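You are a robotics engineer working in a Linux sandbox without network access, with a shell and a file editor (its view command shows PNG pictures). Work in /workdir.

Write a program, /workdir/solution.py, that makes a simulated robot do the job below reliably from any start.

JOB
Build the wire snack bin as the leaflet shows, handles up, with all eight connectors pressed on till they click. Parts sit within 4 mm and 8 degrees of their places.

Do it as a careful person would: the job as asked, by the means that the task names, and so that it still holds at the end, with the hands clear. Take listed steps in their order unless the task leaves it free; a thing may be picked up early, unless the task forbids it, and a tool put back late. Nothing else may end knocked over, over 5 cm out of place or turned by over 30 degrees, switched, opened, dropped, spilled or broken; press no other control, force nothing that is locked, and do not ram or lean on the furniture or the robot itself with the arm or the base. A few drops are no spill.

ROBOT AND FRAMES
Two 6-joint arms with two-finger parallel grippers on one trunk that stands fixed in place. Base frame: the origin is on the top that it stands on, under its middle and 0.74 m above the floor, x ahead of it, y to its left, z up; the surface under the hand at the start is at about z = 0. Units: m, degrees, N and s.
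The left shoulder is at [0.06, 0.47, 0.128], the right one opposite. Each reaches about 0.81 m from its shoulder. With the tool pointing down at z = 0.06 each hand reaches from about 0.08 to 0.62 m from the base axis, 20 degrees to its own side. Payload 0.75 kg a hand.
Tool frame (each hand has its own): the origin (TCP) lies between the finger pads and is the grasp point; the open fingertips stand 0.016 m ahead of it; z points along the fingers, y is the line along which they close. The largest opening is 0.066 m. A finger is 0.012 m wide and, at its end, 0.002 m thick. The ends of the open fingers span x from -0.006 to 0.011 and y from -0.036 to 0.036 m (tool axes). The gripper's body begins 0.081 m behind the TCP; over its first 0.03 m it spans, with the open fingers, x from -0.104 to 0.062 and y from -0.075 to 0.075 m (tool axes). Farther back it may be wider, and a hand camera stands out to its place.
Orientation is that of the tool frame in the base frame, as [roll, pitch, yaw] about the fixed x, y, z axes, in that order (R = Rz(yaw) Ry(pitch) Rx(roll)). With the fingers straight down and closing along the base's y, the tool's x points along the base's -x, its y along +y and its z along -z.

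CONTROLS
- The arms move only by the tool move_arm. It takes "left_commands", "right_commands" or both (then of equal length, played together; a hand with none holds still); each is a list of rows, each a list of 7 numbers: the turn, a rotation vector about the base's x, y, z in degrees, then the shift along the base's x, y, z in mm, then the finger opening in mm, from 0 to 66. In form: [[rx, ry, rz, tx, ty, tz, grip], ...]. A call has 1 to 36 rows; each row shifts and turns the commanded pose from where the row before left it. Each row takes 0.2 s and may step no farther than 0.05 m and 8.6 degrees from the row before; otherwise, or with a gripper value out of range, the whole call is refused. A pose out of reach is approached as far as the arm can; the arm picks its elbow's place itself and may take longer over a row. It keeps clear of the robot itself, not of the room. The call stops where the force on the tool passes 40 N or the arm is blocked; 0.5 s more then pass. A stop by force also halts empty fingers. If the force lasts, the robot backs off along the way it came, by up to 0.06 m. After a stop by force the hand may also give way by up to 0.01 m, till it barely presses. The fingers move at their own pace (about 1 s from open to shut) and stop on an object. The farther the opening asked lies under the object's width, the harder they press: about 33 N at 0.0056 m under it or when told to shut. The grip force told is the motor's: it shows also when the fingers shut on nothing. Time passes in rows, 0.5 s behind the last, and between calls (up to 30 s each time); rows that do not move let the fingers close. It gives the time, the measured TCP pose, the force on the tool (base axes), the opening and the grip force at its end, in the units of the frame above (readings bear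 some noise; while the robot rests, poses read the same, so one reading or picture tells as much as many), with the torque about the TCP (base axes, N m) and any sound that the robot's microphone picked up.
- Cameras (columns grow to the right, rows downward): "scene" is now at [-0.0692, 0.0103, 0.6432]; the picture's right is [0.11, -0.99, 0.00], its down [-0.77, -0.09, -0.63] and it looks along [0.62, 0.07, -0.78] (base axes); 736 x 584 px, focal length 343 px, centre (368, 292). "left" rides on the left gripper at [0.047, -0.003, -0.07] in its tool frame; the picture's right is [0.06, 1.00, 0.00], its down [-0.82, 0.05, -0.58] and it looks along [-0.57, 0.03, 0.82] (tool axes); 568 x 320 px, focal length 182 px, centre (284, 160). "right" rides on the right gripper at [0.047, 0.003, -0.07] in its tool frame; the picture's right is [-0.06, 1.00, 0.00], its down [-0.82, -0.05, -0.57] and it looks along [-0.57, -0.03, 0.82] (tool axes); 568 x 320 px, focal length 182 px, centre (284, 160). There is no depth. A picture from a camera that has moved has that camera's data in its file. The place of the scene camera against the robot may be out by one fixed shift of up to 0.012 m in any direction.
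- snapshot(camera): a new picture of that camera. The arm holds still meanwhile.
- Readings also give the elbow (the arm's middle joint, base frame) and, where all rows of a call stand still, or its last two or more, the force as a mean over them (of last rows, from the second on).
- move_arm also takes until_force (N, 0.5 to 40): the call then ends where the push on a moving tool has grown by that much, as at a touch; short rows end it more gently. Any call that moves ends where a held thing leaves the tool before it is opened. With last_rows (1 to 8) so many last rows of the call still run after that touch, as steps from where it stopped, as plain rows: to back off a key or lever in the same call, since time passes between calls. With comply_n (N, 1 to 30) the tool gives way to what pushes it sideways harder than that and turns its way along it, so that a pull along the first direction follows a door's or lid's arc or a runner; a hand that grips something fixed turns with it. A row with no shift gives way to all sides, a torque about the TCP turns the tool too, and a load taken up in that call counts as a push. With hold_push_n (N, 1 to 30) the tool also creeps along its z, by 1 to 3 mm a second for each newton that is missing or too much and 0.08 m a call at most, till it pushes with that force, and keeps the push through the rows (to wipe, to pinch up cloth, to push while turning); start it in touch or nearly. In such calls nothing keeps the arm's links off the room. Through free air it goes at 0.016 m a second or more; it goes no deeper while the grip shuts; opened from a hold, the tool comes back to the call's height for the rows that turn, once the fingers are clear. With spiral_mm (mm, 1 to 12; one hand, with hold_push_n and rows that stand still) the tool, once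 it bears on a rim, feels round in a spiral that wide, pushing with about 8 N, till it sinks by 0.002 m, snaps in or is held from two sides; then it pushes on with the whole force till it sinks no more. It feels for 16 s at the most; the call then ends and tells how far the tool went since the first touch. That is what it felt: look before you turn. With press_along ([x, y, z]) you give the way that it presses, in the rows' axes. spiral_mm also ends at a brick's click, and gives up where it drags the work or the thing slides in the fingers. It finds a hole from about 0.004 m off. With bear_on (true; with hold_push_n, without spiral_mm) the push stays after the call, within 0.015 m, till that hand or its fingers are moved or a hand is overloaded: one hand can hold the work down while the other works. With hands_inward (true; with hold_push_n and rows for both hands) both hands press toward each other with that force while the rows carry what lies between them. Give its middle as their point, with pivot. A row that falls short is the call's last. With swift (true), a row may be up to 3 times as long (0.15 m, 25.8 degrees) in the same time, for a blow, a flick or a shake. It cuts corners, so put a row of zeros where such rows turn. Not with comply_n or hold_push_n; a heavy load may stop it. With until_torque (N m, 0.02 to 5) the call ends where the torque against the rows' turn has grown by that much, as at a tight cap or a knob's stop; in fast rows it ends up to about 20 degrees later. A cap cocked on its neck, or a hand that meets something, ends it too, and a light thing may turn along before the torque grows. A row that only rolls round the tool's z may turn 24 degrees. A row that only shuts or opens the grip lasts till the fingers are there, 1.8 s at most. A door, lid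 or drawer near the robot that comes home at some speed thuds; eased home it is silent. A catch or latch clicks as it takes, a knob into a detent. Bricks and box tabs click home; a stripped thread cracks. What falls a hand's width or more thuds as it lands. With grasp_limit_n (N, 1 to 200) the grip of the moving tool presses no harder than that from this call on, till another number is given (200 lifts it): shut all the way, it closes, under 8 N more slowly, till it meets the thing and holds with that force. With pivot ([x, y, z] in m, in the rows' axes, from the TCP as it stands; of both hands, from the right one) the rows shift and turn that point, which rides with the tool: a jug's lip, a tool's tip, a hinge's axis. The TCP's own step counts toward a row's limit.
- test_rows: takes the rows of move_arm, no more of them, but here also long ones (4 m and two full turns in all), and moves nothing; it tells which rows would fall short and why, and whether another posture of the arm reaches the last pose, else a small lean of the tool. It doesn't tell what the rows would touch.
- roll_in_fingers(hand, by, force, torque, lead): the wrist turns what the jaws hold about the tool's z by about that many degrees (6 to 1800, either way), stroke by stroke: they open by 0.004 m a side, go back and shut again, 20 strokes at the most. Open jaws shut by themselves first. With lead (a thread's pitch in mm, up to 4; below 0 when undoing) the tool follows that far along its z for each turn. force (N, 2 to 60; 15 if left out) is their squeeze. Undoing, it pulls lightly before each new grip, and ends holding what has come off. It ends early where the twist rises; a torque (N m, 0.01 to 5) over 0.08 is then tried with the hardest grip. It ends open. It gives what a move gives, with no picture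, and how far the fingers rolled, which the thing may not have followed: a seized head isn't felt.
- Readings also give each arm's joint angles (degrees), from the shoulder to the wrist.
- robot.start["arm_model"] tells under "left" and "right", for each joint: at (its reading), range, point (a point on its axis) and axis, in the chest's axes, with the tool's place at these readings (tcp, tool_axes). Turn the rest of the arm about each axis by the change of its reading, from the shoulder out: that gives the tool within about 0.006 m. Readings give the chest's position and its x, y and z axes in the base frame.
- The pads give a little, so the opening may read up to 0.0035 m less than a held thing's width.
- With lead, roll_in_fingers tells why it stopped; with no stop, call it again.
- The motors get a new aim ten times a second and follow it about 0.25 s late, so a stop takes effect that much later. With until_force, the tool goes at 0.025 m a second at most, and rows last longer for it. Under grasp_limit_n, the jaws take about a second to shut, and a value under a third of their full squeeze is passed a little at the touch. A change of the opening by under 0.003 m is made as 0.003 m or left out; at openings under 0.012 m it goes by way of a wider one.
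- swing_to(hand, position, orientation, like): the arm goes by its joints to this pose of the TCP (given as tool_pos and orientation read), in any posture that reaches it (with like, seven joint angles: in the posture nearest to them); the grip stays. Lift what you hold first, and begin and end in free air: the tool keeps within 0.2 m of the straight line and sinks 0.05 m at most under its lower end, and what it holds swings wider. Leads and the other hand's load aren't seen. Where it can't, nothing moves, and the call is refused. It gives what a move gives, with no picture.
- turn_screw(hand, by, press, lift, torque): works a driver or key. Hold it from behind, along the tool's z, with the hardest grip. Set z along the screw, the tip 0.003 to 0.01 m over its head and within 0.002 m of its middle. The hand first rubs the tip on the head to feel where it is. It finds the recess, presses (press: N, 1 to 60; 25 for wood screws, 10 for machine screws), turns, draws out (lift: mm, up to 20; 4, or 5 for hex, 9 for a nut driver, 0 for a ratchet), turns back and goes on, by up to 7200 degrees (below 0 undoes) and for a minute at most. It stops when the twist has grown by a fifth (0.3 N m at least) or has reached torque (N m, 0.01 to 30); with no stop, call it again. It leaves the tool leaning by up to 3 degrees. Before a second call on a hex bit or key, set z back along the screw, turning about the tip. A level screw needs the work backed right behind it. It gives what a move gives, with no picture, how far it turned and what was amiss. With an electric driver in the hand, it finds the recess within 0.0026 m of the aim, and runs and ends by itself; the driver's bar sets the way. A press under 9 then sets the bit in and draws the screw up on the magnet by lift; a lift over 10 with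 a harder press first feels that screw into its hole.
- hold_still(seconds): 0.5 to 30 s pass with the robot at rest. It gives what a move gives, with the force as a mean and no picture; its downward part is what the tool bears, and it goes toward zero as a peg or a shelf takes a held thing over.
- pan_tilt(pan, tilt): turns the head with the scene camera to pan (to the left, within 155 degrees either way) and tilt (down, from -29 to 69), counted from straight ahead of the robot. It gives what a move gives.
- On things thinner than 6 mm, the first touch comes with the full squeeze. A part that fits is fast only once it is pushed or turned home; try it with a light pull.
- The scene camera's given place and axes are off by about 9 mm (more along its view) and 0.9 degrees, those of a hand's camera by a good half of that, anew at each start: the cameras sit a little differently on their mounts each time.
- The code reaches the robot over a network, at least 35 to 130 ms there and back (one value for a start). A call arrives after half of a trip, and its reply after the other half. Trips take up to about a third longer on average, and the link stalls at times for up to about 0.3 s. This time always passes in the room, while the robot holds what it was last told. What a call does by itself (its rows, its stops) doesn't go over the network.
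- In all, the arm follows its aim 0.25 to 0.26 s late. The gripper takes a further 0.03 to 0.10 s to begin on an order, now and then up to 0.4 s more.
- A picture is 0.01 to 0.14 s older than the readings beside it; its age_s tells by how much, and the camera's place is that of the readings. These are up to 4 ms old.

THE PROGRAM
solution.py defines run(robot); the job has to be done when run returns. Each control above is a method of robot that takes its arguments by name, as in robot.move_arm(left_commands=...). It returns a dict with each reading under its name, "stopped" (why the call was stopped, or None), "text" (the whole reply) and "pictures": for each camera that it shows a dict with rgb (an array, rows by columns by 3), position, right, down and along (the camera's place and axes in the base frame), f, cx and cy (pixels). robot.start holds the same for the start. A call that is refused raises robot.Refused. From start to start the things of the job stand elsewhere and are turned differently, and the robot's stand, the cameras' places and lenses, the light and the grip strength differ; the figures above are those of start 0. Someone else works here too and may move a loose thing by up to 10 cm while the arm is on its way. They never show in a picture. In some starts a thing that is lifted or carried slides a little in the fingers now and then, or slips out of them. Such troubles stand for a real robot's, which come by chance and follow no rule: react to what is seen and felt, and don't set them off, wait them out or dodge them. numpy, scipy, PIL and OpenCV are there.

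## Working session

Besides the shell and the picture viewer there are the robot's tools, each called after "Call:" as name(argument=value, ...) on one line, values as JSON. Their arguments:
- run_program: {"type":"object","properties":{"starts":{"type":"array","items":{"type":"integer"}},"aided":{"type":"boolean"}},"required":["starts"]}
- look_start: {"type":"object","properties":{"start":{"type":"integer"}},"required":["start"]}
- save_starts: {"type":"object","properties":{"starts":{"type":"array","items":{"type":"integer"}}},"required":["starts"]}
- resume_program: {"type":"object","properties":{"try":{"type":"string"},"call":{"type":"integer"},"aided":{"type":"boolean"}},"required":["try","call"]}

Start 0 reads:
time: 0.0
left_tool_pos: [0.2996, 0.2931, 0.3123]
left_orientation: [179.7, -0.3, -180.0]
left_ft_force: [0.2, -0.4, 0.9]
left_torque: [0.01, 0.04, 0.0]
left_width: 0.0659
left_grip_force: 0.1
left_joint angles: [36.5, -9.4, 0.0, 84.3, -0.1, 105.6, 36.4]
left_elbow: [0.068, 0.464, 0.434]
right_tool_pos: [0.3959, -0.4698, 0.2048]
right_orientation: [179.9, -0.5, -179.9]
right_ft_force: [-0.9, -0.6, -0.1]
right_torque: [0.01, 0.01, 0.01]
right_width: 0.0659
right_grip_force: 0.0
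right_joint angles: [-0.1, -3.9, 0.0, 99.0, 0.1, 85.4, -0.2]
right_elbow: [0.0991, -0.4699, 0.4311]
chest position: [0.0, 0.0002, 0.1279]
chest axes: [[1.0, 0.0, 0.0], [0.0, 1.0, 0.0], [0.0, 0.0, 1.0]]
head pan, tilt: [6.4, 51.2]
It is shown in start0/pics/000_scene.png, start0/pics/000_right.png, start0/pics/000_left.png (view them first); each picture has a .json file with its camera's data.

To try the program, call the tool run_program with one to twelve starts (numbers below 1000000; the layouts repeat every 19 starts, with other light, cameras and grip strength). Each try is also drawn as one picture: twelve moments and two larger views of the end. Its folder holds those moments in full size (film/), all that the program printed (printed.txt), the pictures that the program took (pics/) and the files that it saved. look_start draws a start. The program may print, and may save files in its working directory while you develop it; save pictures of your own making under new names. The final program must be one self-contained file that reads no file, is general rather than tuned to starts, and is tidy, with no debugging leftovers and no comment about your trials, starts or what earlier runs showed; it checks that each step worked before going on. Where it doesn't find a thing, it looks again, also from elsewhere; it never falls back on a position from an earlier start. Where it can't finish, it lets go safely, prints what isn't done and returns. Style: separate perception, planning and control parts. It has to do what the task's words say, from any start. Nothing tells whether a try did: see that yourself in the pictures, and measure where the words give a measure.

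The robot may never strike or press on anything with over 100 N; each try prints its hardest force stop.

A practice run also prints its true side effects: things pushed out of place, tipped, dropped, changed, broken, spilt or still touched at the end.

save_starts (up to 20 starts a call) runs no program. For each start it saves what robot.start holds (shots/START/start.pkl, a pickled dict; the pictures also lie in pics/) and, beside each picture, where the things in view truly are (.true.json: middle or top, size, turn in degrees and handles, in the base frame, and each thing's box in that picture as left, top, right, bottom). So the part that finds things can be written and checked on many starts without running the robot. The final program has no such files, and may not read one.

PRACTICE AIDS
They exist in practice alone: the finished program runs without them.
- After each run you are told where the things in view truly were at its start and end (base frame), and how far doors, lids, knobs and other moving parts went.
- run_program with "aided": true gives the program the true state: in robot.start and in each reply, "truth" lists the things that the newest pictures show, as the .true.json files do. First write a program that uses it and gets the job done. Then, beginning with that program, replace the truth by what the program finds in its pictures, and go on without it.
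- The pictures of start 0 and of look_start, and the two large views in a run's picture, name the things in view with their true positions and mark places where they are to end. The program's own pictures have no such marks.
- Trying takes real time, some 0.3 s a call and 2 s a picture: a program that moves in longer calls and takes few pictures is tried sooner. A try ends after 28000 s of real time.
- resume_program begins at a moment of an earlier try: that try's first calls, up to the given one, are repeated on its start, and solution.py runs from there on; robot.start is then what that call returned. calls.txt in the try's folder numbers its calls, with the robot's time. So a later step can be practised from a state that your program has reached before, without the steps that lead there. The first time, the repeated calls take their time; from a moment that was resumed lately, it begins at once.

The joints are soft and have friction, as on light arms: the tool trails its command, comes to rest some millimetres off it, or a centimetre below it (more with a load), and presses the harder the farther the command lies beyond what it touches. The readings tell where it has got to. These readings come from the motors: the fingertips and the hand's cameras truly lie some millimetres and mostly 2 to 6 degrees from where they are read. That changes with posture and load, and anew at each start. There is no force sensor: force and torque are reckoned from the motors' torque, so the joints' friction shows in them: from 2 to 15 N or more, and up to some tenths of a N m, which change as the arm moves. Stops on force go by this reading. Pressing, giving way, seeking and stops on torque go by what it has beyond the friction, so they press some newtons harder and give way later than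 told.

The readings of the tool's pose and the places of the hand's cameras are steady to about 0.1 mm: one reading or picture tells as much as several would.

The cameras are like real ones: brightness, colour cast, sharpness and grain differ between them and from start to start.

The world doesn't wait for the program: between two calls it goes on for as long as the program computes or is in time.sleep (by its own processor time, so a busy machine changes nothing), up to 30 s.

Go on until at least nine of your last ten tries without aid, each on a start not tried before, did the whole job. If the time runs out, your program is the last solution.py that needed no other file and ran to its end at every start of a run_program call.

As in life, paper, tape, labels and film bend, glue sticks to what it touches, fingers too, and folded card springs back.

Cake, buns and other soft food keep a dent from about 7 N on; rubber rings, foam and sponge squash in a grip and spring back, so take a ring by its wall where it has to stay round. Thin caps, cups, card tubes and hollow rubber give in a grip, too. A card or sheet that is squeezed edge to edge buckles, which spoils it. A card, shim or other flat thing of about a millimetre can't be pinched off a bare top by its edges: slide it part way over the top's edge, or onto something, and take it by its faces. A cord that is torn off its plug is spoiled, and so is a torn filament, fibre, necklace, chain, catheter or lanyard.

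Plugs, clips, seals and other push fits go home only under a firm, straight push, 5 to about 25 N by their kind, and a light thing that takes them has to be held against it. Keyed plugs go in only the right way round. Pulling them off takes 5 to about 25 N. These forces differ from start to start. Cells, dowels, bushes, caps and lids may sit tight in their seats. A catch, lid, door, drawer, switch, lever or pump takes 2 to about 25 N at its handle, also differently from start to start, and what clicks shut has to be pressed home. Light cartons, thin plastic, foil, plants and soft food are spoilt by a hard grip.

```bash
cd /workdir; ls -laR . | head -50; cat start0/pics/*.json; nproc; free -g; python3 -c "import numpy, scipy, cv2, PIL; print(numpy.__version__, scipy.__version__, cv2.__version__, PIL.__version__)"; python3 --version
```

```text
.:
total 16
drwxr-xr-x  4 agent agent 4096 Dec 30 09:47 .
drwxr-xr-x 22 root  root  4096 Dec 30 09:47 ..
drwxr-xr-x  2 agent agent 4096 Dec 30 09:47 pics
drwxr-xr-x  3 agent agent 4096 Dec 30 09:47 start0

./pics:
total 8
drwxr-xr-x 2 agent agent 4096 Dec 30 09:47 .
drwxr-xr-x 4 agent agent 4096 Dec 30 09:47 ..

./start0:
total 12
drwxr-xr-x 3 agent agent 4096 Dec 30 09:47 .
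drwxr-xr-x 4 agent agent 4096 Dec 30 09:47 ..
drwxr-xr-x 2 agent agent 4096 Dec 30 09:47 pics

./start0/pics:
total 1224
drwxr-xr-x 2 agent agent   4096 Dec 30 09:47 .
drwxr-xr-x 3 agent agent   4096 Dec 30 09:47 ..
-rw-r--r-- 1 agent agent    196 Jan  1  1970 000_left.json
-rw-r--r-- 1 agent agent 271736 Jan  1  1970 000_left.png
-rw-r--r-- 1 agent agent    200 Jan  1  1970 000_right.json
-rw-r--r-- 1 agent agent 264163 Jan  1  1970 000_right.png
-rw-r--r-- 1 agent agent    199 Jan  1  1970 000_scene.json
-rw-r--r-- 1 agent agent 690620 Jan  1  1970 000_scene.png
{"position": [0.2525, 0.2903, 0.3832], "right": [-0.06, 0.9981, 0.0057], "down": [0.8186, 0.0459, 0.5724], "along": [0.5712, 0.0389, -0.8199], "f": 182.4, "cx": 284.0, "cy": 160.0, "age_s": 0.056}{"position": [0.3485, -0.4666, 0.2756], "right": [0.0582, 0.9983, 0.0012], "down": [0.8214, -0.0487, 0.5683], "along": [0.5674, -0.0322, -0.8228], "f": 182.4, "cx": 284.0, "cy": 160.0, "age_s": 0.028}{"position": [-0.0692, 0.0103, 0.6432], "right": [0.1121, -0.9937, 0.0], "down": [-0.7743, -0.0874, -0.6268], "along": [0.6228, 0.0703, -0.7792], "f": 343.0, "cx": 368.0, "cy": 292.0, "age_s": 0.029}2
               total        used        free      shared  buff/cache   available
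Mem:               3           0           3           0           0           3
Swap:              0           0           0
2.3.5 1.16.1 4.12.0 12.3.0
Python 3.13.15
```

View /workdir/start0/pics/000_scene.png

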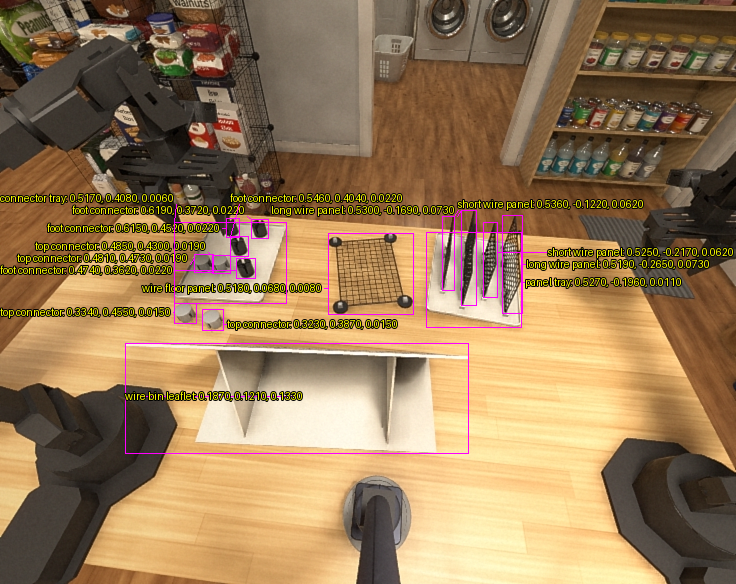

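View /workdir/start0/pics/000_left.png

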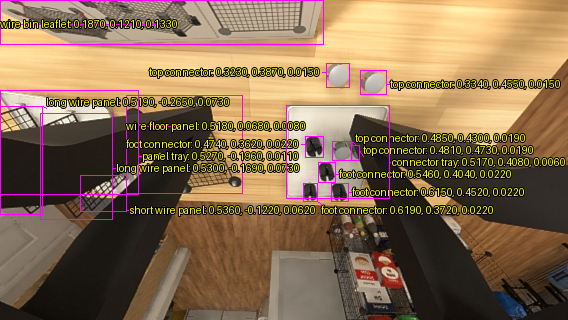

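View /workdir/start0/pics/000_right.png

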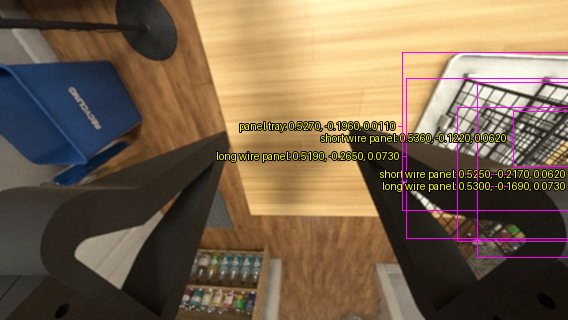

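Call:
save_starts(starts=[0,1,2,3,4,5,6,7,8,9,10,11,12,13,14,15,16,17,18])

```text
shots/0: start.pkl, pics/000_scene.true.json, pics/000_right.true.json, pics/000_left.true.json
shots/1: start.pkl, pics/000_scene.true.json, pics/000_right.true.json, pics/000_left.true.json
shots/2: start.pkl, pics/000_scene.true.json, pics/000_right.true.json, pics/000_left.true.json
shots/3: start.pkl, pics/000_scene.true.json, pics/000_right.true.json, pics/000_left.true.json
shots/4: start.pkl, pics/000_scene.true.json, pics/000_right.true.json, pics/000_left.true.json
shots/5: start.pkl, pics/000_scene.true.json, pics/000_right.true.json, pics/000_left.true.json
shots/6: start.pkl, pics/000_scene.true.json, pics/000_right.true.json, pics/000_left.true.json
shots/7: start.pkl, pics/000_scene.true.json, pics/000_right.true.json, pics/000_left.true.json
shots/8: start.pkl, pics/000_scene.true.json, pics/000_right.true.json, pics/000_left.true.json
shots/9: start.pkl, pics/000_scene.true.json, pics/000_right.true.json, pics/000_left.true.json
shots/10: start.pkl, pics/000_scene.true.json, pics/000_right.true.json, pics/000_left.true.json
shots/11: start.pkl, pics/000_scene.true.json, pics/000_right.true.json, pics/000_left.true.json
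shots/12: start.pkl, pics/000_scene.true.json, pics/000_right.true.json, pics/000_left.true.json
shots/13: start.pkl, pics/000_scene.true.json, pics/000_right.true.json, pics/000_left.true.json
shots/14: start.pkl, pics/000_scene.true.json, pics/000_right.true.json, pics/000_left.true.json
shots/15: start.pkl, pics/000_scene.true.json, pics/000_right.true.json, pics/000_left.true.json
shots/16: start.pkl, pics/000_scene.true.json, pics/000_right.true.json, pics/000_left.true.json
shots/17: start.pkl, pics/000_scene.true.json, pics/000_right.true.json, pics/000_left.true.json
shots/18: start.pkl, pics/000_scene.true.json, pics/000_right.true.json, pics/000_left.true.json
```

```bash
cd /workdir; ls shots/0 shots/0/pics; cat shots/0/pics/000_scene.true.json; echo; python3 -c "
import pickle
d=pickle.load(open('shots/0/start.pkl','rb'))
for k,v in d.items():
    if k=='pictures':
        for c,p in v.items(): print(c,{a:(b.shape if a=='rgb' else b) for a,b in p.items()})
    else: print(k,':',v)
"
```

```text
shots/0:
pics
start.pkl

shots/0/pics:
000_left.json
000_left.png
000_left.true.json
000_right.json
000_right.png
000_right.true.json
000_scene.json
000_scene.png
000_scene.true.json
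{"time_s": 0.0, "things": [{"name": "wire floor panel", "centre": [0.518, 0.068, 0.008], "size": [0.256, 0.186, 0.016], "yaw": -168.0, "tilt": 0, "foot_top_z": [0.0, 0.016], "box": [328, 233, 413, 314]}, {"name": "long wire panel", "centre": [0.519, -0.265, 0.073], "size": [0.214, 0.004, 0.138], "yaw": 173.0, "tilt": 2, "foot_top_z": [0.004, 0.142], "box": [502, 215, 522, 313]}, {"name": "short wire panel", "centre": [0.525, -0.217, 0.062], "size": [0.144, 0.004, 0.115], "yaw": 173.0, "tilt": 2, "foot_top_z": [0.004, 0.119], "box": [483, 222, 497, 297]}, {"name": "long wire panel", "centre": [0.53, -0.169, 0.073], "size": [0.214, 0.004, 0.138], "yaw": 173.0, "tilt": 2, "foot_top_z": [0.004, 0.142], "box": [461, 210, 476, 305]}, {"name": "short wire panel", "centre": [0.536, -0.122, 0.062], "size": [0.144, 0.004, 0.115], "yaw": 173.0, "tilt": 2, "foot_top_z": [0.004, 0.119], "box": [442, 216, 454, 290]}, {"name": "foot connector", "centre": [0.619, 0.372, 0.022], "size": [0.036, 0.036, 0.035], "yaw": 92.0, "tilt": 0, "foot_top_z": [0.004, 0.039], "box": [251, 219, 268, 238]}, {"name": "top connector", "centre": [0.323, 0.387, 0.015], "size": [0.036, 0.036, 0.03], "yaw": -87.0, "tilt": 0, "foot_top_z": [0.0, 0.03], "box": [202, 309, 223, 330]}, {"name": "foot connector", "centre": [0.615, 0.452, 0.022], "size": [0.036, 0.036, 0.035], "yaw": 92.0, "tilt": 0, "foot_top_z": [0.004, 0.039], "box": [226, 218, 239, 237]}, {"name": "top connector", "centre": [0.485, 0.43, 0.019], "size": [0.036, 0.036, 0.03], "yaw": 70.0, "tilt": 0, "foot_top_z": [0.004, 0.034], "box": [212, 255, 230, 273]}, {"name": "foot connector", "centre": [0.474, 0.362, 0.022], "size": [0.036, 0.036, 0.035], "yaw": -59.0, "tilt": 0, "foot_top_z": [0.004, 0.039], "box": [236, 258, 255, 278]}, {"name": "top connector",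 "centre": [0.334, 0.455, 0.015], "size": [0.036, 0.036, 0.03], "yaw": 159.0, "tilt": 0, "foot_top_z": [0.0, 0.03], "box": [174, 303, 196, 323]}, {"name": "foot connector", "centre": [0.546, 0.404, 0.022], "size": [0.036, 0.036, 0.035], "yaw": 14.0, "tilt": 0, "foot_top_z": [0.004, 0.039], "box": [230, 236, 248, 256]}, {"name": "top connector", "centre": [0.481, 0.473, 0.019], "size": [0.036, 0.036, 0.03], "yaw": -105.0, "tilt": 0, "foot_top_z": [0.004, 0.034], "box": [194, 254, 213, 272]}, {"name": "wire bin leaflet", "centre": [0.187, 0.121, 0.133], "size": [0.42, 0.193, 0.265], "yaw": 94.0, "tilt": 0, "foot_top_z": [0.0, 0.265], "box": [125, 343, 468, 453]}, {"name": "panel tray", "centre": [0.527, -0.196, 0.011], "size": [0.21, 0.27, 0.022], "yaw": 83.0, "tilt": 0, "foot_top_z": [0.0, 0.022], "box": [426, 232, 521, 327]}, {"name": "connector tray", "centre": [0.517, 0.408, 0.006], "size": [0.21, 0.27, 0.011], "yaw": 92.0, "tilt": 0, "foot_top_z": [0.0, 0.011], "box": [174, 222, 286, 303]}]}
stopped : None
text : time: 0.0
left_tool_pos: [0.2996, 0.2931, 0.3123]
left_orientation: [179.7, -0.3, -180.0]
left_ft_force: [0.2, -0.4, 0.9]
left_torque: [0.01, 0.04, 0.0]
left_width: 0.0659
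left_grip_force: 0.1
left_joint angles: [36.5, -9.4, 0.0, 84.3, -0.1, 105.6, 36.4]
left_elbow: [0.068, 0.464, 0.434]
right_tool_pos: [0.3959, -0.4698, 0.2048]
right_orientation: [179.9, -0.5, -179.9]
right_ft_force: [-0.9, -0.6, -0.1]
right_torque: [0.01, 0.01, 0.01]
right_width: 0.0659
right_grip_force: 0.0
right_joint angles: [-0.1, -3.9, 0.0, 99.0, 0.1, 85.4, -0.2]
right_elbow: [0.0991, -0.4699, 0.4311]
chest position: [0.0, 0.0002, 0.1279]
chest axes: [[1.0, 0.0, 0.0], [0.0, 1.0, 0.0], [0.0, 0.0, 1.0]]
head pan, tilt: [6.4, 51.2]
time : 0.0
left_tool_pos : [0.2996, 0.2931, 0.3123]
left_orientation : [179.7, -0.3, -180.0]
left_ft_force : [0.2, -0.4, 0.9]
left_torque : [0.01, 0.04, 0.0]
left_width : 0.0659
left_grip_force : 0.1
left_joint angles : [36.5, -9.4, 0.0, 84.3, -0.1, 105.6, 36.4]
left_elbow : [0.068, 0.464, 0.434]
right_tool_pos : [0.3959, -0.4698, 0.2048]
right_orientation : [179.9, -0.5, -179.9]
right_ft_force : [-0.9, -0.6, -0.1]
right_torque : [0.01, 0.01, 0.01]
right_width : 0.0659
right_grip_force : 0.0
right_joint angles : [-0.1, -3.9, 0.0, 99.0, 0.1, 85.4, -0.2]
right_elbow : [0.0991, -0.4699, 0.4311]
chest position : [0.0, 0.0002, 0.1279]
chest axes : [[1.0, 0.0, 0.0], [0.0, 1.0, 0.0], [0.0, 0.0, 1.0]]
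head pan, tilt : [6.4, 51.2]
scene {'position': array([-0.0692,  0.0103,  0.6432]), 'right': array([ 0.1121, -0.9937,  0.    ]), 'down': array([-0.7743, -0.0874, -0.6268]), 'along': array([ 0.6228,  0.0703, -0.7792]), 'f': 343.0, 'cx': 368.0, 'cy': 292.0, 'age_s': 0.029, 'rgb': (584, 736, 3)}
right {'position': array([ 0.3485, -0.4666,  0.2756]), 'right': array([0.0582, 0.9983, 0.0012]), 'down': array([ 0.8214, -0.0487,  0.5683]), 'along': array([ 0.5674, -0.0322, -0.8228]), 'f': 182.4, 'cx': 284.0, 'cy': 160.0, 'age_s': 0.028, 'rgb': (320, 568, 3)}
left {'position': array([0.2525, 0.2903, 0.3832]), 'right': array([-0.06  ,  0.9981,  0.0057]), 'down': array([0.8186, 0.0459, 0.5724]), 'along': array([ 0.5712,  0.0389, -0.8199]), 'f': 182.4, 'cx': 284.0, 'cy': 160.0, 'age_s': 0.056, 'rgb': (320, 568, 3)}
arm_model : {'left': {'at': [36.52, -9.4, 0.0, 84.26, -0.08, 105.58, 36.41], 'range': [[-175.0, 175.0], [-104.0, 70.0], [0.0, 0.0], [2.0, 178.0], [-175.0, 175.0], [-105.0, 126.0], [-175.0, 175.0]], 'point': [[0.06, 0.47, -0.048], [0.06, 0.47, 0.0], [0.06, 0.47, 0.0], [0.0678, 0.4642, 0.3057], [0.223, 0.3493, 0.3579], [0.3006, 0.2919, 0.3841], [0.3, 0.2924, 0.2793]], 'axis': [[0.0, 0.0, -1.0], [0.5951, 0.8037, 0.0], [0.0, 0.0, 0.0], [0.5951, 0.8037, 0.0], [-0.7758, 0.5745, -0.2611], [0.5948, 0.8039, 0.0013], [0.0055, -0.0057, 1.0]], 'slides': [False, False, False, False, False, False, False], 'tcp': [0.2996, 0.293, 0.1843], 'tool_axes': [[-1.0, 0.0007, 0.0047], [0.0008, 1.0, 0.0057], [-0.0047, 0.0057, -1.0]]}, 'right': {'at': [-0.06, -3.9, 0.0, 99.04, 0.12, 85.43, -0.18], 'range': [[-175.0, 175.0], [-104.0, 70.0], [0.0, 0.0], [2.0, 178.0], [-175.0, 175.0], [-105.0, 126.0], [-175.0, 175.0]], 'point': [[0.06, -0.47, -0.048], [0.06, -0.47, 0.0], [0.06, -0.47, 0.0], [0.099, -0.47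, 0.3034], [0.2982, -0.4703, 0.2855], [0.3978, -0.4704, 0.2765], [0.3968, -0.4701, 0.1718]], 'axis': [[0.0, 0.0, 1.0], [0.0011, 1.0, 0.0], [0.0, 0.0, 0.0], [0.0011, 1.0, 0.0], [0.996, -0.0011, -0.0895], [0.0013, 1.0, 0.0021], [-0.0099, 0.0021, -0.9999]], 'slides': [False, False, False, False, False, False, False], 'tcp': [0.3959, -0.4699, 0.0768], 'tool_axes': [[-1.0, -0.0012, 0.0091], [-0.0012, 1.0, 0.0021], [-0.0091, 0.0021, -1.0]]}}
```

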